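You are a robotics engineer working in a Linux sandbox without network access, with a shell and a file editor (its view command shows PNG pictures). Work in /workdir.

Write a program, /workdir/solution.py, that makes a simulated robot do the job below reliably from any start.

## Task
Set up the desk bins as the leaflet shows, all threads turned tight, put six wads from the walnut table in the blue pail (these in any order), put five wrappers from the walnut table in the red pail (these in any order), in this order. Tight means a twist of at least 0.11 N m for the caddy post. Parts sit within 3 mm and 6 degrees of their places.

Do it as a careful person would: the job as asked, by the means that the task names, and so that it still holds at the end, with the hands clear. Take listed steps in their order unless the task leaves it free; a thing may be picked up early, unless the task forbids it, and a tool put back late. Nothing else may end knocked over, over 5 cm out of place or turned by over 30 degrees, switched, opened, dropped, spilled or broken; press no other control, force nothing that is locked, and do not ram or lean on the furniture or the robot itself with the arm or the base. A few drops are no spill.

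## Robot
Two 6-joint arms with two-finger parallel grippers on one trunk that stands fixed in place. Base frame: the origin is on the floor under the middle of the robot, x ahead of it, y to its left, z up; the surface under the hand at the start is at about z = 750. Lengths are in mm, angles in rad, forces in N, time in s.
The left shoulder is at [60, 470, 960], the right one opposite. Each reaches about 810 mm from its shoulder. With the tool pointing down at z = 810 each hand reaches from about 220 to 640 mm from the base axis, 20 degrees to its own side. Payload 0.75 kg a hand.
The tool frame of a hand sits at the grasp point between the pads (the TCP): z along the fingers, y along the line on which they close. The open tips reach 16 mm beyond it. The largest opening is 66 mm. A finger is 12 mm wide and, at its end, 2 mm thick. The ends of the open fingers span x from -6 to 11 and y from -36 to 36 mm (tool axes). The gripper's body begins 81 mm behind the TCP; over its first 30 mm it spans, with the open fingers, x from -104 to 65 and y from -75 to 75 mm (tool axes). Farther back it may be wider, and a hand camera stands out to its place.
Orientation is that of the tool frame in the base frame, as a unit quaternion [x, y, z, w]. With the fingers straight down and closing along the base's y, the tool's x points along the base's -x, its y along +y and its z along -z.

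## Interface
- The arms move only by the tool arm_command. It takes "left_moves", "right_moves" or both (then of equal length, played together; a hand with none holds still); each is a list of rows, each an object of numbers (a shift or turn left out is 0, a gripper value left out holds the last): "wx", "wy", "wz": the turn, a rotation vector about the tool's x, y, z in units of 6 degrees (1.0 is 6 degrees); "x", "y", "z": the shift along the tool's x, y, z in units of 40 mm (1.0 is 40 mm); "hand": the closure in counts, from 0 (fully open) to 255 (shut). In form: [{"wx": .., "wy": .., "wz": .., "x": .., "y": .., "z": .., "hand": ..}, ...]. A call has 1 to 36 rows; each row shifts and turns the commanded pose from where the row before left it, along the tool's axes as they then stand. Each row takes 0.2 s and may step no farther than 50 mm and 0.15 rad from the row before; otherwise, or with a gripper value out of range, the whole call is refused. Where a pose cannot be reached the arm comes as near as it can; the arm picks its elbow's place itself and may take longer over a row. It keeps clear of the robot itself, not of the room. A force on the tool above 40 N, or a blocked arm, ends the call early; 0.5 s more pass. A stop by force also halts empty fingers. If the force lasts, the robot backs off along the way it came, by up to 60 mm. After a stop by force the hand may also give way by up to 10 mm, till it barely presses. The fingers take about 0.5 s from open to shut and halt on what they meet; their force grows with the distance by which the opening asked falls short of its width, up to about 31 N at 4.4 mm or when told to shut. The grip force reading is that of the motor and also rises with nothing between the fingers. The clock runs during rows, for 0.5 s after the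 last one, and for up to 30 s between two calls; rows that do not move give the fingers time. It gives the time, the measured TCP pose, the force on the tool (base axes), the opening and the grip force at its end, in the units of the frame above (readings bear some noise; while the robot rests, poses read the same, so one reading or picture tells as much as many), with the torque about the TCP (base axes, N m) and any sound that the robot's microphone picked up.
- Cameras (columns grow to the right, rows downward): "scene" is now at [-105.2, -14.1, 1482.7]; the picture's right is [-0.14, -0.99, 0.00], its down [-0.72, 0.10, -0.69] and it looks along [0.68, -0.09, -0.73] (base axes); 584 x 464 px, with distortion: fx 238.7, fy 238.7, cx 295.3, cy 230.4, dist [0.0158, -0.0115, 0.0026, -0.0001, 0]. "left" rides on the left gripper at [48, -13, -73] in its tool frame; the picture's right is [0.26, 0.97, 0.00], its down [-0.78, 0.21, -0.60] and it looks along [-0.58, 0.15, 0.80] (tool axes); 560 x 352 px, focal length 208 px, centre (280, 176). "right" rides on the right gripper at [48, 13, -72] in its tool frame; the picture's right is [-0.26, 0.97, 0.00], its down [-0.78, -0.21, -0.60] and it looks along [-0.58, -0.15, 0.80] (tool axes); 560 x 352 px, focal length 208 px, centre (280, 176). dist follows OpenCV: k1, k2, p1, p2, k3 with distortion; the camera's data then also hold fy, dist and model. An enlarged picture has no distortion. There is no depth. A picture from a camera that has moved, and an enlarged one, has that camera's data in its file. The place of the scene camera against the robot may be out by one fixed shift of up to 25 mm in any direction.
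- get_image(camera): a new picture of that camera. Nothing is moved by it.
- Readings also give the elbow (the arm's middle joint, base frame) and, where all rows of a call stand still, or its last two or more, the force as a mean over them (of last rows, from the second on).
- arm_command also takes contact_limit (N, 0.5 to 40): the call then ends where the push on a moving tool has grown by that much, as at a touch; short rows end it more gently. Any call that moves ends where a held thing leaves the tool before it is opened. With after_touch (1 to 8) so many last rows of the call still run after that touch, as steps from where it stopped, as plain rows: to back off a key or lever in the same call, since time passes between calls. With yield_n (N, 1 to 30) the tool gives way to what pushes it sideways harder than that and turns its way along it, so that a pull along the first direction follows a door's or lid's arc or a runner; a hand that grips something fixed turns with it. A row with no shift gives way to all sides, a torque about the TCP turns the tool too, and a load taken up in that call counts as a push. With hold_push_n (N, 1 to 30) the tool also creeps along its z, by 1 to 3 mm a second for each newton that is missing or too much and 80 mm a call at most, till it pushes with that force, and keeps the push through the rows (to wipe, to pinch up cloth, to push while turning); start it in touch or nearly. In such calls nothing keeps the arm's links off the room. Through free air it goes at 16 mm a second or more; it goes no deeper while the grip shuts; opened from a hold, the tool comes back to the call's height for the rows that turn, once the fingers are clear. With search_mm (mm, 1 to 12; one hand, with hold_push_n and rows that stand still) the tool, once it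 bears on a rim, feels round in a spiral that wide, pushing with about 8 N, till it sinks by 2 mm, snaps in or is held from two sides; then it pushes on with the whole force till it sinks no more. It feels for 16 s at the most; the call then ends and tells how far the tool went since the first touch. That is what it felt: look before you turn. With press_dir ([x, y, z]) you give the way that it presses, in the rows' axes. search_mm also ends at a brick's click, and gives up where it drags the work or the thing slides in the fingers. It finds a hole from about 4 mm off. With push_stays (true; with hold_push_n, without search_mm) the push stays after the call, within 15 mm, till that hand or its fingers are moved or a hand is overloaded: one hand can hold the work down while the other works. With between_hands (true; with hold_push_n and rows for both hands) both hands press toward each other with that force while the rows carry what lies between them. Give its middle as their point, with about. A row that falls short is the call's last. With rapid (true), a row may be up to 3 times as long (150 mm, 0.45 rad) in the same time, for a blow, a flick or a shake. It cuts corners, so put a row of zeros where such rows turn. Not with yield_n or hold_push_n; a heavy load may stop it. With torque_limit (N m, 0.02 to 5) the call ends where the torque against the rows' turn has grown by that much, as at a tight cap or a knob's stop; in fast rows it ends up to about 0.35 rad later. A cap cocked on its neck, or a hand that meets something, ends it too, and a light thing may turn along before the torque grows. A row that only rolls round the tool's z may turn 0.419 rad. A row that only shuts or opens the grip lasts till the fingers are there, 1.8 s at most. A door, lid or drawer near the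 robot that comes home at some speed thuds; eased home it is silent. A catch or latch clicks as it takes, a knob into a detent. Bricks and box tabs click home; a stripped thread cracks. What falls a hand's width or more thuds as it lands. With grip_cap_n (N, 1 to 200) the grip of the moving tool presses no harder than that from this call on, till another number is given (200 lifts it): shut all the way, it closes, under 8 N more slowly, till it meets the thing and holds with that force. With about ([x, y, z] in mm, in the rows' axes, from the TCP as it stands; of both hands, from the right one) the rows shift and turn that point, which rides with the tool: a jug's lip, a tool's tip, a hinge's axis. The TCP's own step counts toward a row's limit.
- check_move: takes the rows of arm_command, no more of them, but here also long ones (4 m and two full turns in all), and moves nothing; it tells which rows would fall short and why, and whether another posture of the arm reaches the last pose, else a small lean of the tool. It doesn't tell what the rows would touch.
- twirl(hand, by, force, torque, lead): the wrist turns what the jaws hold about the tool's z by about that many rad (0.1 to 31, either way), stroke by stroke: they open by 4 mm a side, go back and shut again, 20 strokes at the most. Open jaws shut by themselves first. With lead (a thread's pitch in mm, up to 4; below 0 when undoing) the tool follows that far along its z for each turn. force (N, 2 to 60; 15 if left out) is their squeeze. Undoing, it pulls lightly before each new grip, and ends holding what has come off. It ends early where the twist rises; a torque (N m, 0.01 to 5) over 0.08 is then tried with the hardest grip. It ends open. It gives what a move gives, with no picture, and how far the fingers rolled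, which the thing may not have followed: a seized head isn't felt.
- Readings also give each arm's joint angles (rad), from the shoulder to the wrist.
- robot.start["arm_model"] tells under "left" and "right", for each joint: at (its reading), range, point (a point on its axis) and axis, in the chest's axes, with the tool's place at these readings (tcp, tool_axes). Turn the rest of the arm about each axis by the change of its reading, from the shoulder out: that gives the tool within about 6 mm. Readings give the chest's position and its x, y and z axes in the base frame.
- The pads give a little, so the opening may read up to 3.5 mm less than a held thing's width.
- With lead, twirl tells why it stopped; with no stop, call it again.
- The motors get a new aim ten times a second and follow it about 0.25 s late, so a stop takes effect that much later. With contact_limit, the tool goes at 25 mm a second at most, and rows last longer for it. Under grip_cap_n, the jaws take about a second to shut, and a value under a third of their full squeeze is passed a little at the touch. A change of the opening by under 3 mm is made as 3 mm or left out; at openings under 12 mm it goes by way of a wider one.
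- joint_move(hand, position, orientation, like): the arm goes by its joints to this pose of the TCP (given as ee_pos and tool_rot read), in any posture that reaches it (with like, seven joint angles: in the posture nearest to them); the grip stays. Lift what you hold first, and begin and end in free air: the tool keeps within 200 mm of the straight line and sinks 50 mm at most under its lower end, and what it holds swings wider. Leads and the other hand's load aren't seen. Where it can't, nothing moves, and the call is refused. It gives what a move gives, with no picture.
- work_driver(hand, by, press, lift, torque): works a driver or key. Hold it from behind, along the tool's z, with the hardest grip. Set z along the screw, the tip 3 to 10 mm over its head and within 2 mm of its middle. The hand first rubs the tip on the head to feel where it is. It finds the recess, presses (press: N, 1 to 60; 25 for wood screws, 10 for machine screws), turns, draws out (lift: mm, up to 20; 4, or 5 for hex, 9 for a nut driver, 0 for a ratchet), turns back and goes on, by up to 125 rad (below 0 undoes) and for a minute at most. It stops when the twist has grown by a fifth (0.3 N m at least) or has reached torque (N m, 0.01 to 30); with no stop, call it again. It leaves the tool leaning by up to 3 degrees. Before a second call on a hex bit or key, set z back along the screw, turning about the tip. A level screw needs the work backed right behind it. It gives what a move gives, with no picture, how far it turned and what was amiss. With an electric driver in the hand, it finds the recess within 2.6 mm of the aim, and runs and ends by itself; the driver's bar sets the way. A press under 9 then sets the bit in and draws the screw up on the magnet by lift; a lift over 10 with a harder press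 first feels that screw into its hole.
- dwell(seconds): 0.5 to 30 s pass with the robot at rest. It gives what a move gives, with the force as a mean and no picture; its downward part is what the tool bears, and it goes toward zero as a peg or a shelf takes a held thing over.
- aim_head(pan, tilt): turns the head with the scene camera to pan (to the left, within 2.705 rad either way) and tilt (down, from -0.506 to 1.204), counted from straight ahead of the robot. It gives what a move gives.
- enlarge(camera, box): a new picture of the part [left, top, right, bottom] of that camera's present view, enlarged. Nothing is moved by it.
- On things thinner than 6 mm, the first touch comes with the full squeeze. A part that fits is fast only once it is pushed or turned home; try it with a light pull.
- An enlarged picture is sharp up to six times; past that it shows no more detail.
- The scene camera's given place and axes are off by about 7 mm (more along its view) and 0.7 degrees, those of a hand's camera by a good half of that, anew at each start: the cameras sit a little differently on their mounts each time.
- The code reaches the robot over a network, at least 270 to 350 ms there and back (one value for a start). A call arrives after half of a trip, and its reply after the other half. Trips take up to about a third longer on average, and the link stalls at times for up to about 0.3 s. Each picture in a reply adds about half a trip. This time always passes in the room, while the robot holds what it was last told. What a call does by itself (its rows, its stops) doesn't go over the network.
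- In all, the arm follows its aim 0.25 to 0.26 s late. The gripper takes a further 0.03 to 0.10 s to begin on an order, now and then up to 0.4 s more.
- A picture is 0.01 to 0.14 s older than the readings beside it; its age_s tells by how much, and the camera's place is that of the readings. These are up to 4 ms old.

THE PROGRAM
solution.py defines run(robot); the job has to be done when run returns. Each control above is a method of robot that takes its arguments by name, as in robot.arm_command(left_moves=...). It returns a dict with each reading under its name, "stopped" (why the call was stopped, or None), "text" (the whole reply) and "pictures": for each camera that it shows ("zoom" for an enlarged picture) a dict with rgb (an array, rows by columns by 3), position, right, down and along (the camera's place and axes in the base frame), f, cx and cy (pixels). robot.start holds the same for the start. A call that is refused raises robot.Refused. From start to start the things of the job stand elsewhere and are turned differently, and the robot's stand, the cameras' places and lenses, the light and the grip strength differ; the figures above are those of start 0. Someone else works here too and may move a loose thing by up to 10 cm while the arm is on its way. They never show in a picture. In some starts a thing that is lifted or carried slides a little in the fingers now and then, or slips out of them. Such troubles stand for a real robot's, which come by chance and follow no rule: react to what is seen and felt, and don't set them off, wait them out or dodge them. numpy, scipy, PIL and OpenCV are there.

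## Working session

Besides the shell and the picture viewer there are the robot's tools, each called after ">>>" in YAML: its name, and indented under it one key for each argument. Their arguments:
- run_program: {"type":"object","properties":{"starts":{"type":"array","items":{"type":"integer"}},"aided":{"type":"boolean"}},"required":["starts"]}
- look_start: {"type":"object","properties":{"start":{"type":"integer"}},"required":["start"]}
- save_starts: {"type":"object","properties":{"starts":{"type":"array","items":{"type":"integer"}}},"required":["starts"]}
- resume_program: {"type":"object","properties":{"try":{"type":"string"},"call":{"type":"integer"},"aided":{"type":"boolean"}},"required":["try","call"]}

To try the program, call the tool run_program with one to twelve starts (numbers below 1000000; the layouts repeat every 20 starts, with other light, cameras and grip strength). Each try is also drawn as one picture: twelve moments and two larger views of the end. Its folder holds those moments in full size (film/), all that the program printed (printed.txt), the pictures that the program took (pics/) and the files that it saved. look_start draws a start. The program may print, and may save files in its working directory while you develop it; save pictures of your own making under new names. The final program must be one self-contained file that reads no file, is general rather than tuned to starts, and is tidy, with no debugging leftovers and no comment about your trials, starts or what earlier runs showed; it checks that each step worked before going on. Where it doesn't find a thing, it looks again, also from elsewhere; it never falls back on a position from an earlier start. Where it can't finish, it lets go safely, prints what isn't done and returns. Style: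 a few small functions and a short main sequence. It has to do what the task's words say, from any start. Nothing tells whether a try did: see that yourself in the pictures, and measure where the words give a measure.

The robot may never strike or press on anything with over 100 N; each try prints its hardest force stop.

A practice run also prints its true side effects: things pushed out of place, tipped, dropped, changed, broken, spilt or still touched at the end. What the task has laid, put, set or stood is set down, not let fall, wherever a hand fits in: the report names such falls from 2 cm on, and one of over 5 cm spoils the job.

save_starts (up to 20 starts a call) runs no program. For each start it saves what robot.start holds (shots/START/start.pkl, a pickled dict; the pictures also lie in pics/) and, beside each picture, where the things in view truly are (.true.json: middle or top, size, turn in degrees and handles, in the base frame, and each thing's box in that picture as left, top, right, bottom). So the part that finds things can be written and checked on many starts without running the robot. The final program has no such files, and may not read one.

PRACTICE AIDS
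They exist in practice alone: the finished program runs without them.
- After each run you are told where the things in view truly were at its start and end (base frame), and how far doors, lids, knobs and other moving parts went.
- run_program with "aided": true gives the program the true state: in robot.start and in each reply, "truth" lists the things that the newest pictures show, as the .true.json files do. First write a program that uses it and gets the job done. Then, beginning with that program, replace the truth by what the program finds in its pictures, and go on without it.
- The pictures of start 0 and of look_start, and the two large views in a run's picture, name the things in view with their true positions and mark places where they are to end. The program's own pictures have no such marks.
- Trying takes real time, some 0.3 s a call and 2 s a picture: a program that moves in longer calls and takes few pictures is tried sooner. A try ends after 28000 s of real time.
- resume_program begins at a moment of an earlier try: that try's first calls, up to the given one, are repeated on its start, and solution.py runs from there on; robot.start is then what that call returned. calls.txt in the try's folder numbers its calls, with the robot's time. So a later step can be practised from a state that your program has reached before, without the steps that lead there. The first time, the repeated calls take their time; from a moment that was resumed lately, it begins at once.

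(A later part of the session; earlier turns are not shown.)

```bash
cd /workdir && cat src/10_geometry.py src/20_shapes.py src/50_bench.py
```

```text
"""Assembles the desk bins after their leaflet, then sorts the litter into them.

Lengths are in mm and angles in rad. Poses are 4x4 matrices in the base frame, with the table at
z = TABLE. The scene camera and both arms are first calibrated on the caddy, whose shape is known.
"""
import contextlib
import itertools
from dataclasses import dataclass, replace

import cv2
import numpy as np
from scipy.optimize import least_squares
from scipy.spatial.transform import Rotation

TABLE = 750.0
DEG = np.pi / 180
X, Y, Z = 0, 1, 2
inverse = np.linalg.inv


class Trouble(Exception):
    """A step has not worked."""


# ---------------------------------------------------------------- geometry

def unit(vectors):
    return vectors / (np.linalg.norm(vectors, axis=-1, keepdims=True) + 1e-12)


def wrap(angle):
    return (angle + np.pi) % (2 * np.pi) - np.pi


def slide(x=0.0, y=0.0, z=0.0):
    """A shift; arrays give a stack of poses."""
    shift = np.stack(np.broadcast_arrays(x, y, z), -1)
    pose = np.tile(np.eye(4), shift.shape[:-1] + (1, 1))
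    pose[..., :3, 3] = shift
    return pose


def spin(axis, angle):
    """A turn about X, Y or Z; an array gives a stack of poses."""
    i, j = (axis + 1) % 3, (axis + 2) % 3
    pose = np.tile(np.eye(4), np.shape(angle) + (1, 1))
    pose[..., i, i] = pose[..., j, j] = np.cos(angle)
    pose[..., j, i] = np.sin(angle)
    pose[..., i, j] = -np.sin(angle)
    return pose


def frame(origin, axes):
    pose = slide(*origin)
    pose[:3, :3] = Rotation.from_matrix(axes).as_matrix()
    return pose


def nudged(pose, change):
    """The pose shifted by change[:3] and turned about its origin by the rotation vector change[3:]."""
    return frame(pose[:3, 3] + change[:3], Rotation.from_rotvec(change[3:]).as_matrix() @ pose[:3, :3])


def change_between(start, end):
    turn = Rotation.from_matrix(end[..., :3, :3] @ np.swapaxes(start[..., :3, :3], -1, -2))
    return np.concatenate([end[..., :3, 3] - start[..., :3, 3], turn.as_rotvec()], -1)


def apply(pose, points):
    return np.asarray(points, float) @ np.swapaxes(pose[..., :3, :3], -1, -2) + (
        pose[:3, 3] if pose.ndim == 2 else pose[..., None, :3, 3])


def on_table(x, y, yaw=0.0, lift=0.0):
    return slide(x, y, TABLE + lift) @ spin(Z, yaw)


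def yaw_of(pose):
    return np.arctan2(pose[1, 0], pose[0, 0])


def tilt_of(pose):
    return np.arccos(np.clip(pose[2, 2], -1, 1))


def distance(a, b):
    return np.linalg.norm(a[..., :2, 3] - b[..., :2, 3], axis=-1)


def circle(radius, z, x=0.0, y=0.0, count=72):
    angle = np.linspace(0, 2 * np.pi, count, endpoint=False)
    return np.stack([x + radius * np.cos(angle), y + radius * np.sin(angle), np.full(count, z)], 1)


def lathe(*profile, x=0.0, y=0.0):
    return np.vstack([circle(radius, z, x, y) for radius, z in profile])


def block(*axes):
    """All points that take one value from each axis."""
    return np.array(list(itertools.product(*axes)), float)


# ---------------------------------------------------------------- the parts of the kit

@dataclass(eq=False)
class Piece:
    """A convex piece of one colour, given by its corners.

    A flat piece with a window shows within that window, where no later piece hides it.
    The colour 'lit' stands for a grey top that is lighter than the wall below its edge;
    a 'cover' hides what is behind it, but its own outline is not relied on.
    """
    colour: str
    corners: np.ndarray
    window: np.ndarray = None
    hole: bool = False

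    def moved(self, pose):
        return replace(self, corners=apply(pose, self.corners), window=None if self.window is None else apply(pose, self.window))

    def above(self, level):
        return np.maximum(self.corners, [-np.inf, -np.inf, level])


@dataclass(eq=False)
class Part:
    """Its frame lies in the middle of its foot, with z up and -y to its front.

    Tubes (x, y, middle radius, half thickness, bottom, top) are the room that a hand has to leave it.
    The lowest mm of it, up to sunk, may be hidden by what it stands in.
    """
    name: str
    pieces: list
    tubes: list
    radius: float
    height: float
    sunk: float = 0.0
    yaws: tuple = (0.0,)

    @property
    def colour(self):
        return self.pieces[0].colour

    @property
    def corners(self):
        return np.vstack([piece.corners for piece in self.pieces])

    @property
    def round(self):
        return all(x == y == 0 for x, y, *_ in self.tubes)


WELL_X, WELL_Y, WELL_TOP, SLOT_Y, SLOT_TOP, PLATE = 80.0, 14.0, 30.0, -60.2, 21.7, 8.0


def with_lit_top(corners):
    return [Piece('grey', corners), Piece('lit', corners[corners[:, 2] == corners[:, 2].max()], window=corners)]


def caddy_pieces():
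    pieces = with_lit_top(np.vstack([lathe((14.8, 0), (14.8, PLATE), x=x, y=y) for x in (-135, 135) for y in (-58.8, 58.8)]))
    for x in (-WELL_X, WELL_X):
        pieces += with_lit_top(block((x - 40, x + 40), (SLOT_Y - 7.5, SLOT_Y + 7.5), (PLATE, SLOT_TOP)))
    for colour, x in (('blue', -WELL_X), ('red', WELL_X)):
        pieces += with_lit_top(lathe((56.8, PLATE), (56.8, WELL_TOP), x=x, y=WELL_Y))
        pieces.append(Piece(colour, circle(30, PLATE + 0.4, x, WELL_Y), window=circle(51, WELL_TOP, x, WELL_Y)))
    return pieces


def caddy_tubes():
    tubes = [(x, y, 0, 42, 0, PLATE) for x in (-112, -56, 0, 56, 112) for y in (-36, 36)] + [(0, WELL_Y, 0, 5, 0, 30)]
    for x in (-WELL_X, WELL_X):
        tubes += [(x, WELL_Y, 54.5, 2.5, 0, 30)] + [(x + along, SLOT_Y, 0, 8, 0, 22) for along in (-33, -16, 0, 16, 33)]
    return tubes


def pail(colour):
    tubes = [(0, 0, 50.5, 2, 0, 45), (0, 0, 53.5, 2, 45, 85), (0, 0, 56.2, 1.8, 85, 120)]
    return Part(f'{colour} pail', [Piece(colour, lathe((46, 0), (49, 2.7), (58, 120)))], tubes, 58, 120)


def ring(colour):
    pieces = [Piece(colour, lathe((62.8, 0), (62.8, 10.3), (61, 15.5))),
              Piece(colour, circle(52.4, 15), window=circle(58, 0), hole=True)]
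    return Part(f'{colour} ring', pieces, [(0, 0, 57.7, 5.3, 0, 16)], 63, 16)


def sign(colour):
    return Part(f'{colour} sign', [Piece(colour, block((-34.8, 34.8), (-2, 2), (0, 41.8)))],
                [(x, 0, 0, 2, 0, 42) for x in np.linspace(-33, 33, 9)], 35, 42, 22, tuple(np.arange(-180, 0, 10) * DEG))


def scrap(name):
    """A piece of litter; its x is its long way."""
    length, width, height = (45, 36, 26) if name == 'wad' else (66, 40, 20)
    tubes = [(x * (length - width) / 2, 0, 0, width / 2, 0, height) for x in (-1, 1)]
    corners = block((-length / 2, length / 2), (-width / 2, width / 2), (0, height))
    return Part(name, [Piece('any', corners)], tubes, length / 2 + 3, height)


CADDY = Part('caddy', caddy_pieces(), caddy_tubes(), 165, 30, PLATE - 0.5)
POST = Part('post', [Piece('grey', lathe((11.2, 0), (11.2, 139))), Piece('grey', lathe((6, 139), (6, 151)))],
            [(0, 0, 0, 11.5, 0, 152)], 12, 152, 50)
KNOB = Part('knob', [Piece('orange', lathe((20, 18), (20, 27), (19, 29.3), (14, 32), (4, 34))),
                     Piece('orange', lathe((14, 0), (14, 18)))], [(0, 0, 0, 14, 0, 18), (0, 0, 0, 20, 18, 34)], 20, 34)
BLUE_PAIL, RED_PAIL = pail('blue'), pail('red')
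YELLOW_RING, GREEN_RING = ring('yellow'), ring('green')
RING_OF = {BLUE_PAIL: YELLOW_RING, RED_PAIL: GREEN_RING}
BLUE_SIGN, RED_SIGN = SIGNS = sign('blue'), sign('red')
RACK = Part('rack', [Piece('any', block((-52, 52), (-52, 58), (0, 29)))],
            [(x, y, 0, 30, 0, 29) for x in (-24, 24) for y in (-24, 28)], 75, 29)
RACK_FLOOR = 8.0
OWL = ((-5, 52, 13, 11, 1), (-13.3, 74.5, 9, 9.5, 1), (0.8, 74.5, 9, 9.5, 1),  # belly and eyes: degrees from the pail's front,
       (-13, 75, 4, 4.5, 0.4), (0.2, 75, 4, 4.5, 0.4))  # height, half width, half height, paleness
SEATS = {POST: slide(0, WELL_Y, 16), KNOB: slide(0, WELL_Y, 156),
         BLUE_PAIL: slide(-WELL_X, WELL_Y, PLATE), RED_PAIL: slide(WELL_X, WELL_Y, PLATE),
         YELLOW_RING: slide(-WELL_X, WELL_Y, 116), GREEN_RING: slide(WELL_X, WELL_Y, 116),
         BLUE_SIGN: slide(-WELL_X, SLOT_Y, PLATE), RED_SIGN: slide(WELL_X, SLOT_Y, PLATE)}


def hidden_foot(part):
    """How much of a part's foot may be hidden when it is in its seat."""
    return max(WELL_TOP - SEATS[part][2, 3], 0)


def assembly(mounted):
    """The caddy and the parts on it as one shape; those that have play in their seats only cover it."""
    pieces = [Piece(piece.colour if part in (POST, KNOB) else 'cover', apply(SEATS[part], piece.corners))
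              for part in SEATS if part in mounted for piece in part.pieces if not piece.hole]
    return replace(CADDY, pieces=CADDY.pieces + pieces)


# ---------------------------------------------------------------- what is where on the table

LOOSE = (BLUE_PAIL, RED_PAIL, YELLOW_RING, GREEN_RING, KNOB, RED_SIGN, BLUE_SIGN, POST)
TABLE_X, TABLE_Y = (205, 880), (-760, 760)


class Bench:
    """The robot, and the poses of all things as they were last seen."""

    def __init__(self, robot):
        self.robot = robot
        self.left, self.right = self.arms = Arm(robot, 'left'), Arm(robot, 'right')
        self.poses, self.mounted = {}, set()
        self.wide = self.map = None
        self.decoys = []  # places where the table only looks like litter to the scene camera
        self.failures, self.chance = 0, np.random.default_rng(0)
        self.leaflet = np.array([[TABLE_X[1], -100], [TABLE_X[1], 100], [TABLE_X[1] + 50, 0]])

    def vary(self, spread, count):
        """Random numbers that grow with the failures of the present step, so that no try repeats the last."""
        return self.chance.normal(0, spread * min(self.failures, 3), count)

    def aim_head(self):
        self.robot.aim_head(pan=0, tilt=0.85)
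        picture = self.robot.get_image(camera='scene')['pictures']['scene']
        self.wide = View(picture, camera_pose(picture))

    def scene_view(self, picture):
        view = View(picture, self.wide.pose)
        for arm in self.arms:
            arm.hide(view, whole_arm=True)
        return view

    def look(self, points, margin=4):
        """An enlarged view of these points from the scene camera."""
        return self.scene_view(zoom(self.robot, 'scene', self.wide, self.wide.project(points), margin))

    def overview(self):
        pixels = self.wide.project(block(TABLE_X, TABLE_Y, (TABLE, TABLE + 20)))
        (left, top), (right, bottom) = np.clip([pixels.min(0), pixels.max(0)], 0, self.wide.rgb.shape[1::-1])
        cuts = np.linspace(left, right, 4)
        tiles = [zoom(self.robot, 'scene', self.wide, np.array([[a, top - 6], [b, bottom]]), 3) for a, b in zip(cuts, cuts[1:])]
        return self.scene_view(stitch(tiles))

    def place_caddy(self, pose):
        self.poses[CADDY] = on_table(*pose[:2, 3], yaw_of(pose))
        self.poses.update({part: self.poses[CADDY] @ SEATS[part] for part in self.mounted})

    def shape(self, part):
        """The part as it shows now."""
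        if part is CADDY:
            return assembly(self.mounted)
        if RING_OF.get(part) in self.mounted:
            part_to_ring = inverse(SEATS[part]) @ SEATS[RING_OF[part]]
            pieces = part.pieces + [piece.moved(part_to_ring) for piece in RING_OF[part].pieces]
            return replace(part, pieces=pieces, sunk=hidden_foot(part))
        return replace(part, sunk=hidden_foot(part)) if part in self.mounted else part

    def find_caddy(self, view, spread=ON_TABLE):
        """The caddy's pose: near where it was, or else where its blue and its red side show."""
        shape = self.shape(CADDY)
        sides = (blobs(view, view.mask(part.colour), TABLE + (75 if part in self.mounted else PLATE), 900) for part in (BLUE_PAIL, RED_PAIL))
        guesses = [on_table(*(blue + red)[:2] / 2, np.arctan2(*(red - blue)[1::-1])) @ slide(y=-WELL_Y)
                   for blue, red in itertools.product(*sides) if abs(np.linalg.norm((red - blue)[:2]) - 2 * WELL_X) < 25]
        for guess in (self.poses.get(CADDY), search(view, shape, guesses, 20)[1]):
            if guess is not None:
                pose, share = fit([(self.look(apply(guess, shape.corners)), shape)], guess, spread, (10, 7, 4, 2, 1.2, 1.2))
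                if share > 0.6:
                    return pose
        raise Trouble('the caddy is not to be seen')

    def find(self, part, view):
        """Seeks a loose part on the whole table; the colour of parts that were found before is passed over."""
        lift = RACK_FLOOR if part.sunk else 0
        seeds = blobs(view, view.mask(part.colour), TABLE + lift + (part.height + part.sunk) / 2, 250)
        if part is POST and BLUE_SIGN in self.poses:
            seeds = np.vstack([seeds, apply(self.poses[BLUE_SIGN], [0, 35, 0])])
        seeds = [seed for seed in seeds if TABLE_X[0] < seed[0] < TABLE_X[1] and TABLE_Y[0] < seed[1] < TABLE_Y[1]]
        found = [search(view, part, [on_table(*seed[:2], yaw, lift) for yaw in part.yaws], part.radius + 20) for seed in seeds]
        for _, guess in sorted((match for match in found if match[0] > 0.25), key=lambda match: -match[0]):
            pose, share = fit([(view, part)], guess, ON_TABLE)
            if 0.3 < share < 0.55:
                pose, share = fit([(self.look(apply(pose, part.corners), 8), part)], pose, ON_TABLE)
            if share > 0.45:
                return pose
        return None

    def survey(self):
        """Looks at the whole table and finds the loose parts and the litter anew, but for what an arm hides."""
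        view = self.overview()
        self.poses = {part: pose for part, pose in self.poses.items() if part not in (self.left.load, self.right.load)
                      and (part in (CADDY, RACK) or (view.silhouette(part, pose) & view.hidden).any())}
        self.place_caddy(self.find_caddy(view))
        for part in (*self.poses, *(part for part in LOOSE if part not in (*self.mounted, self.left.load, self.right.load))):
            pose = self.poses[part] if part in self.poses else self.find(part, view)
            if pose is not None:
                self.poses[part] = pose
                if part is not RACK:
                    area = cv2.dilate(view.silhouette(part, pose, above=part.sunk), disc(5))
                    for colour in {piece.colour for piece in part.pieces}:
                        view.mask(colour)[area > 0] = 0
        for part, offset in ((BLUE_SIGN, 0), (RED_SIGN, 35)):
            if part in self.poses and part not in self.mounted:
                self.poses[RACK] = self.poses[part] @ slide(0, offset, -RACK_FLOOR)
        if BLUE_SIGN not in self.poses and RED_SIGN in self.poses and RED_SIGN not in self.mounted:
            self.poses[BLUE_SIGN] = self.poses[RACK] @ slide(z=RACK_FLOOR)  # hidden behind the red one
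        self.map = TableMap(view, TABLE_X, TABLE_Y, self.poses, whole_table=True)
        self.leaflet = cv2.convexHull(np.vstack([self.leaflet, self.map.leaflet()]).astype(np.float32))[:, 0]
        self.note_litter(self.map, self.decoys)

    def note_litter(self, table_map, passed_over=()):
        known = [*passed_over, *(self.poses[piece] for piece in self.litter('wad', 'wrapper'))]
        for name, pose in table_map.litter():
            on_the_table = depth_in(self.leaflet, pose[None, :2, 3])[0] < -8 and TABLE_X[0] < pose[0, 3] < TABLE_X[1] - 60
            if on_the_table and all(distance(pose, other) > 25 for other in known):
                self.poses[scrap(name)] = pose

    def kit(self):
        return {part: pose for part, pose in self.poses.items() if part in (CADDY, RACK, *LOOSE)}

    def room(self, changes=()):
        """The room as it is, or with some things elsewhere or, for None, gone."""
        return Room({part: pose for part, pose in {**self.poses, **dict(changes)}.items() if pose is not None}, self.leaflet)

    def arm_for(self, part):
        return self.left if part in (KNOB, BLUE_PAIL, YELLOW_RING) or part.name == 'wad' else self.right

    def litter(self, *names):
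        return [part for part in self.poses if part.name in names]
```

```bash
cd /workdir && cat src/60_routes.py src/75_caddy.py src/85_litter.py
```

```text
# ---------------------------------------------------------------- keeping clear

PLATFORM_X, PLATFORM_TOP = 210.0, 835.0


def box_points(*spans):
    points = block(*(np.linspace(a, b, 2 + int((b - a) / 25)) for a, b in spans))
    return points[((points == points.min(0)) | (points == points.max(0))).any(1)]


HAND_POINTS = np.vstack([box_points(*box) for box in HAND_BOXES])


class Room:
    """The table, the robot's platform, the leaflet and the things on the table."""

    def __init__(self, poses, leaflet):
        tubes = [(*apply(pose, [x, y, 0])[:2], middle, half, pose[2, 3] + bottom, pose[2, 3] + top)
                 for part, pose in poses.items() for x, y, middle, half, bottom, top in part.tubes]
        for a, b in zip(leaflet, np.roll(leaflet, 1, 0)):
            tubes += [(x + 12, y, 0, 15, TABLE, TABLE + 330) for x, y in np.linspace(a, b, 2 + int(np.linalg.norm(b - a) / 18))[1:]]
        self.tubes = np.array(tubes, np.float32)

    def gaps(self, points, enough=40, table=TABLE):
        """The distance of each point from the nearest thing, as far as it is below enough."""
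        x, y, z = np.moveaxis(points.astype(np.float32), -1, 0)
        platform = np.maximum(0.9 * (x - PLATFORM_X) + 0.4 * (z - TABLE), z - PLATFORM_TOP)
        gaps = np.minimum(np.minimum(z - table, platform), enough)
        least, most = points.min((0, 1), initial=1e4), points.max((0, 1), initial=-1e4)
        for middle_x, middle_y, middle, half, bottom, top in self.tubes:
            span = middle + half + enough
            if not (least[0] - span < middle_x < most[0] + span and least[1] - span < middle_y < most[1] + span):
                continue
            near = (abs(x - middle_x) < span) & (abs(y - middle_y) < span) & (z < top + enough)
            beside = abs(np.hypot(x[near] - middle_x, y[near] - middle_y) - middle) - half
            above = np.maximum(z[near] - top, bottom - z[near])
            gap = np.hypot(np.maximum(beside, 0), np.maximum(above, 0)) + np.minimum(np.maximum(beside, above), 0)
            gaps[near] = np.minimum(gaps[near], gap)
        return gaps

    def clearance(self, arm, angles, opening, load=None, enough=40):
        """For each row of joint angles, how near the hand, the forearm and the load's points come to anything."""
        frames = arm.true_frames(np.reshape(angles, (-1, 6)))
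        tip = np.vstack([finger_points(opening, 1), finger_points(opening, -1), np.empty((0, 3)) if load is None else load])
        forearm = apply(frames[2], block((0,), (0,), np.linspace(120, FOREARM, 5)))
        return np.min([self.gaps(apply(frames[-1], tip), enough, TABLE - 10).min(1),
                       self.gaps(apply(frames[-1], HAND_POINTS), enough + 4).min(1) - 4,
                       self.gaps(forearm, enough + 50).min(1) - 50], 0)


def load_points(arm):
    if arm.load is None:
        return None
    corners = arm.load.corners
    return apply(arm.load_pose, corners[::1 + len(corners) // 80])


def way_out(arm, pose, height, outreach):
    """Joint angles that lead from a pose straight up to this height, and then in to this distance from the shoulder."""
    top, outward = slide(z=max(height - pose[2, 3], 0)) @ pose, (pose - arm.shoulder)[:2, 3]
    inner = slide(*outward * min(outreach / np.linalg.norm(outward) - 1, 0)) @ top
    return np.vstack([arm.line(pose, top), arm.line(top, inner)])


def route(room, arm, goal, margin):
    """The lowest way up, over and down to the goal's joint angles that keeps clear, else the clearest."""
    start, end = arm.pose, arm.true_frames(goal)[-1]
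    if np.linalg.norm((start - end)[:3, 3]) < 25 and abs(goal - arm.angles).max() < 0.25:
        return [goal]
    at_ends = room.clearance(arm, [arm.angles, goal], arm.opening, load_points(arm), margin)
    options = []
    for height, outreach in itertools.product(min(start[2, 3], end[2, 3]) + np.arange(0, 360, 20), (np.inf, 560)):
        up, down = way_out(arm, start, height, outreach), way_out(arm, end, height, outreach)[::-1]
        over = np.linspace(up[-1], down[0], 2 + int(abs(down[0] - up[-1]).max() / 0.05))
        path = np.vstack([up, over, down])
        needed = np.repeat([0.7 * at_ends[0] - 1, margin - 1, 0.7 * at_ends[1] - 1], [len(up), len(over), len(down)])
        gaps = room.clearance(arm, path, arm.opening, load_points(arm), margin)
        if leeway(path).min() > -0.15 and abs(path[:, 5]).max() < HIGHEST[5]:
            if (gaps >= needed).all():
                return path
            options.append(((gaps - np.minimum(needed, 8)).min(), path))
    spare, path = max(options, key=lambda option: option[0], default=(-99, None))
    if spare < -4:
        raise Trouble(f'the {arm.side} arm has no clear way')
    return path


def travel(bench, arm, goal, margin=22):
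    """Takes the hand, and what it holds, to these joint angles."""
    if abs(goal - arm.angles).max() > 0.02:
        stopped = arm.follow(route(bench.room(), arm, goal, margin), 30 if arm.load else 42)
        if stopped:
            raise Trouble(f'the {arm.side} arm was stopped: {stopped}')


def park(bench, but=None):
    """Takes the empty hands out of the scene camera's sight."""
    for arm in bench.arms:
        if arm is not but and not arm.load and abs(arm.home - arm.angles).max() > 0.05:
            travel(bench, arm, arm.home)
            arm.rest_at(arm.home)


# ---------------------------------------------------------------- calibrating the arms

def views_onto(bench, arm, place, most_slant, ranges, margin):
    """Joint angles, drawn at random, that show this place to the hand's camera."""
    bearing, slant, roll, away = np.random.default_rng(len(arm.sightings)).uniform(
        (-np.pi, 0, -np.pi, ranges[0]), (np.pi, most_slant, np.pi, ranges[1]), (2500, 4)).T
    tools = (place @ spin(Z, bearing) @ spin(Y, slant) @ slide(z=away) @ DOWN @ spin(Z, roll)
             @ spin(Y, 20 * DEG) @ slide(*-arm.mount[:3, 3]))
    angles = arm.angles_for(tools)
    good = (leeway(angles) > 0.1) & (abs(angles[:, 3]) < 1.3) & (tools[:, 2, 2] < -0.5) & (tools[:, 1, 3] * arm.sign > -200)
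    angles = angles[good][:300]
    return angles[bench.room().clearance(arm, angles, 66, enough=margin + 1) > margin]


def viewpoints(bench, arm, count, margin):
    """Joint angles that show the caddy to the hand's camera, as unlike each other and the earlier ones as may be."""
    angles = views_onto(bench, arm, bench.poses[CADDY], 58 * DEG, (190, 380), margin)
    chosen = [sighting[0] for sighting in arm.sightings] or [arm.home]
    for _ in range(min(count, len(angles))):
        unlike = np.linalg.norm((angles[:, None] - chosen) * [1.5, 1.5, 1.5, 1.2, 1.2, 0.5], axis=2).min(1)
        chosen.append(angles[unlike.argmax()])
    return sorted(chosen[max(len(arm.sightings), 1):], key=lambda angles: angles[5])


def sight_caddy(bench, arm):
    """Finds the caddy in the hand's camera, and refits the arm's errors so that it lies where the scene camera saw it."""
    caddy, rough = bench.poses[CADDY], len(arm.sightings) < 3
    view = arm.look(apply(caddy, block((-150, 150), (-74, 74), (0, 30)) * (1.35 if rough else 1.05)))
    guess = search(view, CADDY, [caddy @ spin(Z, turn * DEG) for turn in (-6, 0, 6)], 70)[1] if rough else caddy
    pose, share = fit([(view, CADDY)], guess, FREE, (14, 8, 4, 2, 1.2, 1.2) if rough else (6, 4, 2, 1.2, 1.2))
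    if share > 0.6:
        arm.sightings.append((arm.angles, inverse(view.pose) @ pose, caddy))
        arm.calibrate()


def calibrate(bench, arm, count, margin):
    goal = len(arm.sightings) + count - 1
    for _ in range(3):
        for angles in viewpoints(bench, arm, goal + 1 - len(arm.sightings), margin):
            travel(bench, arm, angles, margin - 10)
            sight_caddy(bench, arm)
        if len(arm.sightings) >= goal:
            return park(bench)
    raise Trouble(f"the {arm.side} hand's camera does not find the caddy")


def get_ready(bench):
    for arm in bench.arms:
        start = arm.pose
        arm.follow(np.vstack([arm.line(start, slide(z=max(1040 - start[2, 3], 0)) @ start), arm.home]))
        arm.rest_at(arm.home)
    bench.aim_head()
    seen = bench.find_caddy(bench.overview(), FREE)
    bench.place_caddy(seen)
    bench.wide.pose = bench.poses[CADDY] @ inverse(seen) @ bench.wide.pose
    bench.survey()
    for arm in bench.arms:
        arm.find_fingers()
        calibrate(bench, arm, 5, 60)


# ---------------------------------------------------------------- bringing the caddy within reach of both arms

WORK_X, WORK_YAW, TURNING_X = 338.0, -90 * DEG, 400.0
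BY_BOTH_WELLS = Grips(from_above(slide(0, WELL_Y, 28) @ spin(Z, np.pi / 2), LEANS[2:-2]), 66, (50, 60))
BY_ONE_WALL = Grips(resting(from_above(slide([[-WELL_X], [WELL_X]], WELL_Y) @ all_round(54.5, 0)), 0, PLATE + 5), 26, (2.5, 10))
BY_ONE_WALL.costs += np.linalg.norm(BY_ONE_WALL.poses[:, :2, 3], axis=1) / 40
FOOTPRINT = box_points((-150, 150), (-74, 74), (10, 25))


def workplace(bench):
    """The caddy's place: as far to the right of the middle as the right hand needs to stand upright over the post."""
    places = on_table(WORK_X, np.arange(0, -61, -5), WORK_YAW)
    elbow = bench.right.angles_for(places @ SEATS[POST] @ GRIPS['post'].upright().poses[0] @ slide(z=-HEADROOM))[:, 2]
    return places[np.argmax(np.minimum(elbow, 0.62))]


def turn_to_go(pose):
    return wrap(WORK_YAW - yaw_of(pose))


def caddy_lane(pose, goal):
    """The outline of the ground that the caddy will cross, and that the hands need beside it."""
    areas = [apply(pose, FOOTPRINT * [1.1, 1, 1]), apply(goal, FOOTPRINT * [1.25, 1.2, 1])]
    if abs(turn_to_go(pose)) > 35 * DEG:
        areas.append(circle(180, 0, TURNING_X))
    return cv2.convexHull(np.vstack(areas)[:, :2].astype(np.float32))[:, 0]


def clear_lane(bench):
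    """Moves the small things out of the caddy's way, each to the side of the arm that will need it."""
    lane = caddy_lane(bench.poses[CADDY], workplace(bench))
    behind = bench.poses[CADDY][0, 3] + 40
    for _ in range(20):
        in_way = [part for part, pose in bench.poses.items() if part is not CADDY and part is not RACK and not part.sunk
                  and depth_in(lane, pose[None, :2, 3])[0] > -min(part.radius, 30) and pose[0, 3] < behind]
        if not in_way:
            return
        if not any(move_aside(bench, part, lane, wanted) for wanted in (True, False) for part in in_way):
            raise Trouble(f"the {in_way[0].name} is in the caddy's way")


def move_aside(bench, part, lane, to_its_side):
    arm = bench.arm_for(part)
    spots = free_spots(bench, part, np.array([330, 330 * arm.sign]) if to_its_side else bench.poses[part][:2, 3], lane)
    return shift_to(bench, part, spots[in_easy_reach(arm, spots)] if to_its_side else spots, lambda place: True)


def next_stages(pose, goal):
    """Where the caddy might go next and by which grips, the best first."""
    x, y, yaw, turn = pose[0, 3], pose[1, 3], yaw_of(pose), turn_to_go(pose)
    if abs(turn) < 35 * DEG:
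        yield goal, BY_BOTH_WELLS
    else:
        for share in (1, 0.5):
            if x < TURNING_X + 40:
                yield on_table(TURNING_X, 0, yaw + share * np.clip(turn, -100 * DEG, 100 * DEG)), BY_BOTH_WELLS
        yield on_table(TURNING_X, 0, yaw), BY_BOTH_WELLS
    for grips, step, share in itertools.product((BY_BOTH_WELLS, BY_ONE_WALL), (130, 70), (1, 0.4)):
        if x > TURNING_X + 20:
            yield on_table(max(x - step, TURNING_X), y * share, yaw), grips
    yield on_table(x + 15, y + np.sign(y) * 40, yaw), BY_ONE_WALL


def drag_once(bench):
    others = bench.room({CADDY: None, **dict.fromkeys(bench.mounted)})
    for goal, grips in next_stages(bench.poses[CADDY], workplace(bench)):
        gaps = others.gaps(apply(between(bench.poses[CADDY], goal), FOOTPRINT), table=0).min(1)
        if gaps.min() > min(gaps[0] - 2, 8) and lead_to(bench, CADDY, grips, goal):
            return
    raise Trouble('there is no way to draw the caddy nearer')


def fetch_caddy(bench):
    for _ in range(8):
        if (abs(change_between(bench.poses[CADDY], workplace(bench))) < [9, 12, 1, 1, 1, 5 * DEG]).all():
            return
        clear_lane(bench)
        drag_once(bench)
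        park(bench)
        bench.survey()
    raise Trouble('the caddy does not come to its place')


# ---------------------------------------------------------------- the litter

DEPTHS = np.arange(-45, 46, 5)
LOOKOUTS = on_table(*np.transpose([(520, 0), (340, 290), (340, -290), (600, 280), (600, -280), (360, 540), (360, -540), (620, 540), (620, -540)]))


def way_into(bench, arm, pail, opening):
    """The tool's pose in the middle of the pail's mouth, and how deep it can go from there with this opening."""
    mouth = seat(bench, pail) @ slide(z=124)
    lean, roll = block(np.arange(0, 41, 8) * DEG, ALL_ROUND).T
    tools = slide(*mouth[:3, 3]) @ spin(Z, arm.bearing(mouth)) @ DOWN @ spin(Y, -lean) @ spin(Z, roll)
    angles = arm.angles_for(tools[:, None] @ slide(z=DEPTHS))
    gaps = bench.room().clearance(arm, angles, opening, load_points(arm), 8).reshape(len(tools), -1)
    steps = ((leeway(angles) > 0.05) & (gaps > 6)).cumprod(1).sum(1)
    best = np.argmax(steps - 0.5 * abs(angles[:, 0, 5] - arm.angles[5]))
    if DEPTHS[steps[best] - 1] < -15 or not steps[best]:
        raise Trouble(f'the {arm.side} hand does not reach into the {pail.name}')
    return tools[best], DEPTHS[steps[best] - 1]


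def put_in_pail(bench, arm, pail):
    """Lowers the load into the pail as far as the fingers have room, and lets go."""
    opening = min(arm.opening + 10, 66)
    mouth, depth = way_into(bench, arm, pail, opening)
    park(bench)
    travel(bench, arm, arm.angles_for(mouth @ slide(z=DEPTHS[0])))
    mouth = check_caddy(bench, arm) @ mouth
    arm.go(mouth @ slide(z=depth), 10)
    if arm.opening < grips_of(arm.load).widths[0]:
        raise Trouble(f'a {arm.load.name} has slipped out')
    arm.grip(opening)
    arm.load = None
    arm.go(mouth @ slide(z=-35))
    arm.grip(66)


def look_down_on(bench, place):
    """Seeks litter round a place with the nearer hand's camera."""
    arm = min(bench.arms, key=lambda arm: distance(arm.shoulder, place))
    angles = views_onto(bench, arm, place, 35 * DEG, (300, 380), 40)
    if len(angles):
        park(bench, but=arm)
        travel(bench, arm, angles[distance(arm.true_frames(angles)[-1] @ arm.mount, place).argmin()])
        view, span = arm.look(apply(place, circle(170, 0))), np.array([-190, 190])
        bench.note_litter(TableMap(view, place[0, 3] + span, place[1, 3] + span, bench.kit(), whole_table=True))


def easiest_piece(bench, name, arms):
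    """The nearest piece of this kind that the first of the arms can take, or else the second; with the arm and the grip."""
    for arm in arms:
        for piece in sorted(bench.litter(name), key=lambda piece: distance(bench.poses[piece], arm.shoulder)):
            choice = choose(bench, piece, GRIPS[name], [arm])
            if choice:
                return piece, *choice[:2]
    return None


def take_litter(bench, name, arms):
    """Takes a piece of this kind; where none is known, it looks again, and then with the hands' cameras."""
    if not bench.litter(name):
        park(bench)
        bench.survey()
    for lookout in (*LOOKOUTS, None):
        choice = easiest_piece(bench, name, arms)
        if choice:
            piece, arm, grip = choice
            return take(bench, arm, piece, GRIPS[name], grip)
        if lookout is not None:
            look_down_on(bench, lookout)
    raise Trouble(f'no further {name} is to be had')


def bin_piece(bench, name, pail):
    arms = bench.arms if pail is BLUE_PAIL else bench.arms[::-1]
    for _ in range(4):
        for arm in arms:
            if arm.load:
                return put_in_pail(bench, arm, pail)
        take_litter(bench, name, arms)
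    raise Trouble(f'the {name} could not be taken')


def bin_strays(bench, name, pail):
    """Looks the table over for pieces of this kind that have not stayed in the pail."""
    for _ in range(4):
        if not (bench.left.load or bench.right.load):
            park(bench)
            bench.survey()
            if not easiest_piece(bench, name, bench.arms):
                return
        bin_piece(bench, name, pail)
    raise Trouble(f'a {name} is still on the table')
```

```bash
cd /workdir && cat src/70_handling.py
```

```text
# ---------------------------------------------------------------- taking and setting down

STAND_OFF, HEADROOM = 65.0, 40.0  # room for the hand to draw back where it takes a thing, and where it puts it
IN_HAND = np.array([4, 4, 4, 0.006, 0.006, 0.006])
SWIVELS = np.array([0, -12, 12, -25, 25]) * DEG
LEANS = np.arange(-60, 61, 10) * DEG
ALL_ROUND = np.arange(0, 360, 15) * DEG


@dataclass(eq=False)
class Grips:
    """Poses of the tool in a part's frame, the opening to come with, the widths that mean a hold, and each pose's cost."""
    poses: np.ndarray
    opening: float
    widths: tuple
    costs: np.ndarray = 0.0
    sweep: bool = False
    margin: float = 3.0

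    def __post_init__(self):
        self.costs = self.costs + 1.5 * np.arccos(np.clip(-self.poses[:, 2, 2], -1, 1)) ** 2

    def upright(self):
        return Grips(self.poses[self.poses[:, 2, 2] < -0.99], self.opening, self.widths)


def from_above(places, leans=LEANS):
    """Tool poses at these places that close along their y, either way round, and lean about it."""
    return (np.reshape(places, (-1, 1, 1, 4, 4)) @ DOWN @ spin(Z, np.array([[0], [np.pi]])) @ spin(Y, leans)).reshape(-1, 4, 4)


def all_round(radius, z, slope=0.0):
    return spin(Z, ALL_ROUND) @ slide(0, radius, z) @ spin(X, -slope)


def resting(poses, opening, height):
    """The tool poses, raised till the lower fingertip is at this height."""
    tips = apply(poses, block((-3.5, 8), (-opening / 2 - 2, opening / 2 + 2), (16,)))
    return slide(z=height - tips[..., 2].min(1)) @ poses


def litter_grips(turns):
    turn, offset = block(turns, (-5, 0, 5)).T
    poses = resting(from_above(slide(offset) @ spin(Z, turn)), 66, 2.5)
    return Grips(poses, 66, (12, 58), np.repeat(0.8 * turn ** 2 + abs(offset) / 30, 2 * len(LEANS)), sweep=True)


def sign_grips(side):
    """By an upper corner, with the hand leaning far out to that side and its camera low."""
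    poses = slide(25 * side, 0, 41) @ spin(Z, np.pi * (side > 0)) @ DOWN @ spin(Y, np.array([-52, -56, -60]) * DEG)
    return Grips(poses, 13, (1.5, 7), np.array([1, 0, 0]), margin=0)


GRIPS = {'pail': Grips(from_above(all_round(56.2, 113, 4.4 * DEG), LEANS[1:-1]), 30, (0.3, 9)),
         'ring': Grips(resting(from_above(all_round(57.6, 0)), 0, 2), 34, (5, 16)),
         'knob': Grips(from_above(all_round(0, 24)[:12], LEANS[1:-1]), 62, (33, 43)),
         'post': Grips(from_above(all_round(0, 92)[:12], LEANS[2:-2]), 46, (17, 25)),
         'sign': sign_grips(1),
         'wad': litter_grips(np.arange(-90, 76, 15) * DEG),
         'wrapper': litter_grips(np.arange(-30, 31, 10) * DEG)}


def grips_of(part):
    return BY_ONE_WALL if part is CADDY else GRIPS[part.name.split()[-1]]


def merits(bench, arm, part, place, grips, wanted, room=HEADROOM):
    """How well each wanted grip serves with the part at this place; minus infinity where it does not."""
    merit = np.full(len(grips.poses), -np.inf)
    rows = np.flatnonzero(wanted)
    angles = arm.angles_for(place @ grips.poses[rows, None] @ slide(z=[0, -25, -room]))
    free = leeway(angles).min(1) * (np.ptp(angles, axis=1).max(1) < 1)
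    rows, angles, free = rows[free > 0.02], angles[free > 0.02], free[free > 0.02]
    gaps = bench.room({part: place}).clearance(arm, angles, grips.opening, enough=12).reshape(-1, 3).min(1)
    merit[rows] = np.where(gaps > grips.margin, gaps / 12 + 2 * np.minimum(free, 0.3), -np.inf)
    return merit


def choose(bench, part, grips, arms, places=None, start=None):
    """The best arm, grip and place for taking the part from where it is, or from start, to one of the places; or None."""
    options = []
    for arm in arms:
        merit = merits(bench, arm, part, bench.poses[part] if start is None else start, grips, np.ones(len(grips.poses)), STAND_OFF)
        merit += bench.vary(0.15, len(merit)) - grips.costs
        best = np.isfinite(merit) & (merit >= np.sort(merit)[-min(len(merit), 400 // len([0] if places is None else places) + 20)])
        for place in [None] if places is None else places:
            total = merit if place is None else merit + merits(bench, arm, part, place, grips, best)
            options.append((total.max(), arm, grips.poses[total.argmax()], place))
    merit, *choice = max(options, key=lambda option: option[0])
    return choice if np.isfinite(merit) else None


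def choose_along(bench, part, grips, track):
    """The best arm and grip for leading the part along a track of poses; or None."""
    options = []
    for arm in bench.arms:
        jumps = abs(np.diff(arm.angles_for(track[:, None] @ grips.poses), axis=0)).max((0, 2))
        merit = np.where(jumps < 0.6, bench.vary(0.15, len(jumps)) - grips.costs, -np.inf)
        for place in track:
            merit += 2 * merits(bench, arm, part, place, grips, np.isfinite(merit), STAND_OFF) / len(track)
        options.append((merit.max(), arm, grips.poses[merit.argmax()]))
    merit, *choice = max(options, key=lambda option: option[0])
    return choice if np.isfinite(merit) else None


def examine(bench, arm, part):
    """Measures a part with the hand's camera; tells whether it was where it had been thought to be."""
    guess = bench.poses[part]
    if part.name in ('wad', 'wrapper'):
        view = arm.look(apply(guess, circle(70, 10)))
        found = TableMap(view, guess[0, 3] + np.array([-75, 75]), guess[1, 3] + np.array([-75, 75]), bench.kit()).litter()
        pose = min((pose for name, pose in found if name == part.name), key=lambda pose: distance(pose, guess), default=None)
        if pose is None:
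            bench.decoys.append(guess)
        else:
            pose = on_table(*pose[:2, 3], yaw_of(guess) + (part.name == 'wrapper') * wrap(2 * (yaw_of(pose) - yaw_of(guess))) / 2)
    else:
        view, shape = arm.look(apply(guess, part.corners * [1.2, 1.2, 1])), bench.shape(part)
        if part in SIGNS:  # the hand's camera sees it edge on, and tells only how far ahead it is
            pose = match(bench.look(apply(guess, circle(60, 20))), shape, guess)
            pose = pose if pose is None else fit([(view, shape)], pose, AHEAD, (6, 3, 1.5))[0]
        else:
            pose = match(view, shape, guess)
    if pose is None:
        if part is not CADDY:
            del bench.poses[part]
        raise Trouble(f'the {part.name} is no longer where it was')
    bench.poses[part] = pose
    return distance(pose, guess) < 15 and abs(wrap(yaw_of(pose) - yaw_of(guess))) < 20 * DEG


def sweep_up(arm):
    """Shuts the fingers gently with their tips on the table, to catch a thing that is widest at its foot."""
    start = arm.pose
    for depth in np.arange(1.5, 10, 1.5):
        if arm.force[Z] < 5:
            arm.go(slide(z=-depth) @ start, 4)
    arm.grip(0, grip_cap_n=12)
    arm.relax()


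def close_in(bench, arm, part, grips, grip):
    """Brings the open fingers round the part and shuts them; gives False if it has moved and must be thought over."""
    park(bench, but=arm)
    arm.grip(66)
    travel(bench, arm, arm.angles_for(bench.poses[part] @ grip @ slide(z=-STAND_OFF)))
    if not examine(bench, arm, part):
        return False
    tool = bench.poses[part] @ grip
    arm.grip(grips.opening)
    arm.go(tool @ slide(z=-28))
    arm.settle(tool @ slide(z=-28), 3.5 if grips.sweep else 1.5)
    arm.go(tool, 8, contact_limit=10)
    if np.linalg.norm(change_between(arm.pose, tool)[:3]) > (13 if grips.sweep else 7):
        arm.go(tool @ slide(z=-STAND_OFF))
        raise Trouble(f'the fingers met something on their way to the {part.name}')
    if grips.sweep:
        sweep_up(arm)
    arm.load, arm.load_pose = part, inverse(arm.pose) @ bench.poses.pop(part)
    arm.grip(0, grip_cap_n=20 if grips.sweep else 200)
    if not grips.widths[0] < arm.opening < grips.widths[1]:
        release(bench, arm, grips.opening)
        raise Trouble(f'the fingers missed the {part.name}')
    return True


def take(bench, arm, part, grips, grip):
    if not close_in(bench, arm, part, grips, grip):
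        return False
    start = arm.pose
    stopped = arm.go(slide(z=15) @ start, 6)
    if stopped or arm.opening < grips.widths[0]:
        if stopped:
            arm.go(start, 6, contact_limit=8)
        release(bench, arm, grips.opening)
        raise Trouble(f'the {part.name} did not come up')
    if part.sunk:
        arm.go(slide(z=part.sunk + 15) @ start, 10)
    return True


def between(start, end, count=12):
    return np.array([nudged(start, share * change_between(start, end)) for share in np.linspace(0, 1, count)])


def lead_to(bench, part, grips, goal):
    """Slides the part to the goal without lifting it; gives False if no grip serves all the way."""
    choice = choose_along(bench, part, grips, between(bench.poses[part], goal))
    if choice and close_in(bench, choice[0], part, grips, choice[1]):
        arm = choice[0]
        arm.follow(arm.angles_for(between(arm.pose @ arm.load_pose, goal) @ inverse(arm.load_pose)), 12)
        release(bench, arm, grips.opening)
        bench.poses[part] = goal
    return bool(choice)


def release(bench, arm, opening):
    """Lets go of the load where it is and backs out."""
    arm.relax()
    bench.poses[arm.load], arm.load = arm.pose @ arm.load_pose, None
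    arm.back_out(opening)


def locate_load(bench, arm, sunk=0.0):
    """Measures how the part lies in the hand, with the hand's camera and the scene camera together."""
    part, guess = replace(arm.load, sunk=sunk), arm.pose @ arm.load_pose
    corners = apply(guess, part.corners * 1.2)
    if arm.load is KNOB:  # the hand hides it from the scene camera, and its gloss washes out its colour
        sights = [(arm.look(corners), replace(part, pieces=[replace(piece, colour='any') for piece in part.pieces]))]
    else:
        sights = [(arm.look(corners), part), (bench.look(corners), part)]
    pose, share = fit(sights, guess, IN_HAND, (4, 3, 2, 1.2))
    for swivel in SWIVELS if share < 0.8 else ():
        other, better = fit(sights, arm.pose @ spin(Y, swivel) @ arm.load_pose, FREE, (12, 8, 4, 2, 1.2))
        if better > share + 0.1:
            pose, share = other, better - 0.08
    if share < 0.4:
        raise Trouble(f'the {part.name} is not seen in the hand')
    arm.load_pose = inverse(arm.pose) @ pose


def holding(arm, place, above=0.0):
    """The tool's pose that has the load so far above a place."""
    return slide(z=above) @ place @ inverse(arm.load_pose)


def set_down(bench, arm, place):
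    opening = grips_of(arm.load).opening
    travel(bench, arm, arm.angles_for(holding(arm, place, 22)))
    if arm.load in LOOSE:
        locate_load(bench, arm)
        arm.go(holding(arm, place, 12))
    arm.go(holding(arm, place, -1.5 if arm.load in LOOSE else 7), 8, contact_limit=8)
    release(bench, arm, opening)


def free_spots(bench, part, near, keep_out=None):
    """Bare places on the table for the part, the nearest to a point first."""
    spots = bench.map.bare_spots(min(part.radius + 12, 70))
    points = np.insert(spots, 2, TABLE + 10, axis=1)[:, None]
    spots = spots[bench.room({part: None}).gaps(points, 120, 0)[:, 0] > part.radius + 22]
    spots = spots[(spots[:, 0] > PLATFORM_X + part.radius + 25) & (spots[:, 0] < 700)]
    if keep_out is not None:
        spots = spots[depth_in(keep_out, spots) < -part.radius]
    return spots[np.argsort(np.linalg.norm(spots - near, axis=1))]


def shift_to(bench, part, spots, suits):
    """Moves the part to the first of the spots where it can be put so that it suits; gives False if there is none."""
    start, grips, refused = bench.poses[part], grips_of(part), []
    arms = [arm for arm in bench.arms if choose(bench, part, grips, [arm])]
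    for spot in spots if arms else ():
        if len(refused) < 25 and all(np.linalg.norm(spot - other) > 35 for other in refused):
            places = [place for place in on_table(*spot, yaw_of(start) + ALL_ROUND[::3]) if suits(place)]
            choice = choose(bench, part, grips, arms, places) if places else None
            if choice:
                arm, grip, place = choice
                if take(bench, arm, part, grips, grip):
                    set_down(bench, arm, place)
                return True
            refused.append(spot)
    return False


def in_easy_reach(arm, spots, farthest=540):
    away = np.linalg.norm(spots - arm.shoulder[:2, 3], axis=1)
    return (away > 270) & (away < farthest)


def pick_for(bench, part, grips, arm, places=None):
    """Takes the part with a grip that serves for one of the places, setting it down on the way if need be."""
    for _ in range(5):
        if arm.load is part:
            return
        if part not in bench.poses:
            raise Trouble(f'the {part.name} is not to be seen')
        choice = choose(bench, part, grips, [arm], places)
        if choice:
            take(bench, arm, part, grips, choice[1])
            continue
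        for farthest in () if part.sunk else (540, 600, 660, 700):
            spots = free_spots(bench, part, bench.poses[part][:2, 3])
            if shift_to(bench, part, spots[in_easy_reach(arm, spots, farthest)], lambda place: choose(bench, part, grips, [arm], places, place)):
                break
        else:
            raise Trouble(f'there is no way to take the {part.name}')
    raise Trouble(f'the {part.name} could not be taken')


def best_place(bench, arm, places):
    """The place that is best to reach with the load as it is held."""
    grip = Grips(inverse(arm.load_pose)[None], grips_of(arm.load).opening, ())
    return max(places, key=lambda place: max(merits(bench, arm, arm.load, place, grip, [True])[0], -9)
               - 0.2 * abs(arm.angles_for(holding(arm, place)) - arm.angles).max())


def put_aside(bench, arm):
    """Sets the load down on a free spot."""
    travel(bench, arm, arm.home)
    bench.survey()
    spots = free_spots(bench, arm.load, arm.pose[:2, 3])
    spots = spots[in_easy_reach(arm, spots, 620)]
    places = [place for spot in spots[::1 + len(spots) // 8] for place in on_table(*spot, ALL_ROUND[::3])]
    if not places:
        raise Trouble(f'there is no room for the {arm.load.name}')
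    set_down(bench, arm, best_place(bench, arm, places))


def hand_over(bench, giver, taker, grips, meeting, place):
    """The taker takes the giver's load in the air, with a grip that serves for the place."""
    part = giver.load
    travel(bench, giver, giver.angles_for(holding(giver, meeting)))
    locate_load(bench, giver)
    giver.settle(holding(giver, meeting), 1.5)
    bench.poses[part] = giver.pose @ giver.load_pose
    choice = choose(bench, part, grips, [taker], place[None])
    if not (choice and close_in(bench, taker, part, grips, choice[1])):
        raise Trouble(f'the {part.name} cannot be handed over')
    release(bench, giver, grips.opening)
    del bench.poses[part]
```

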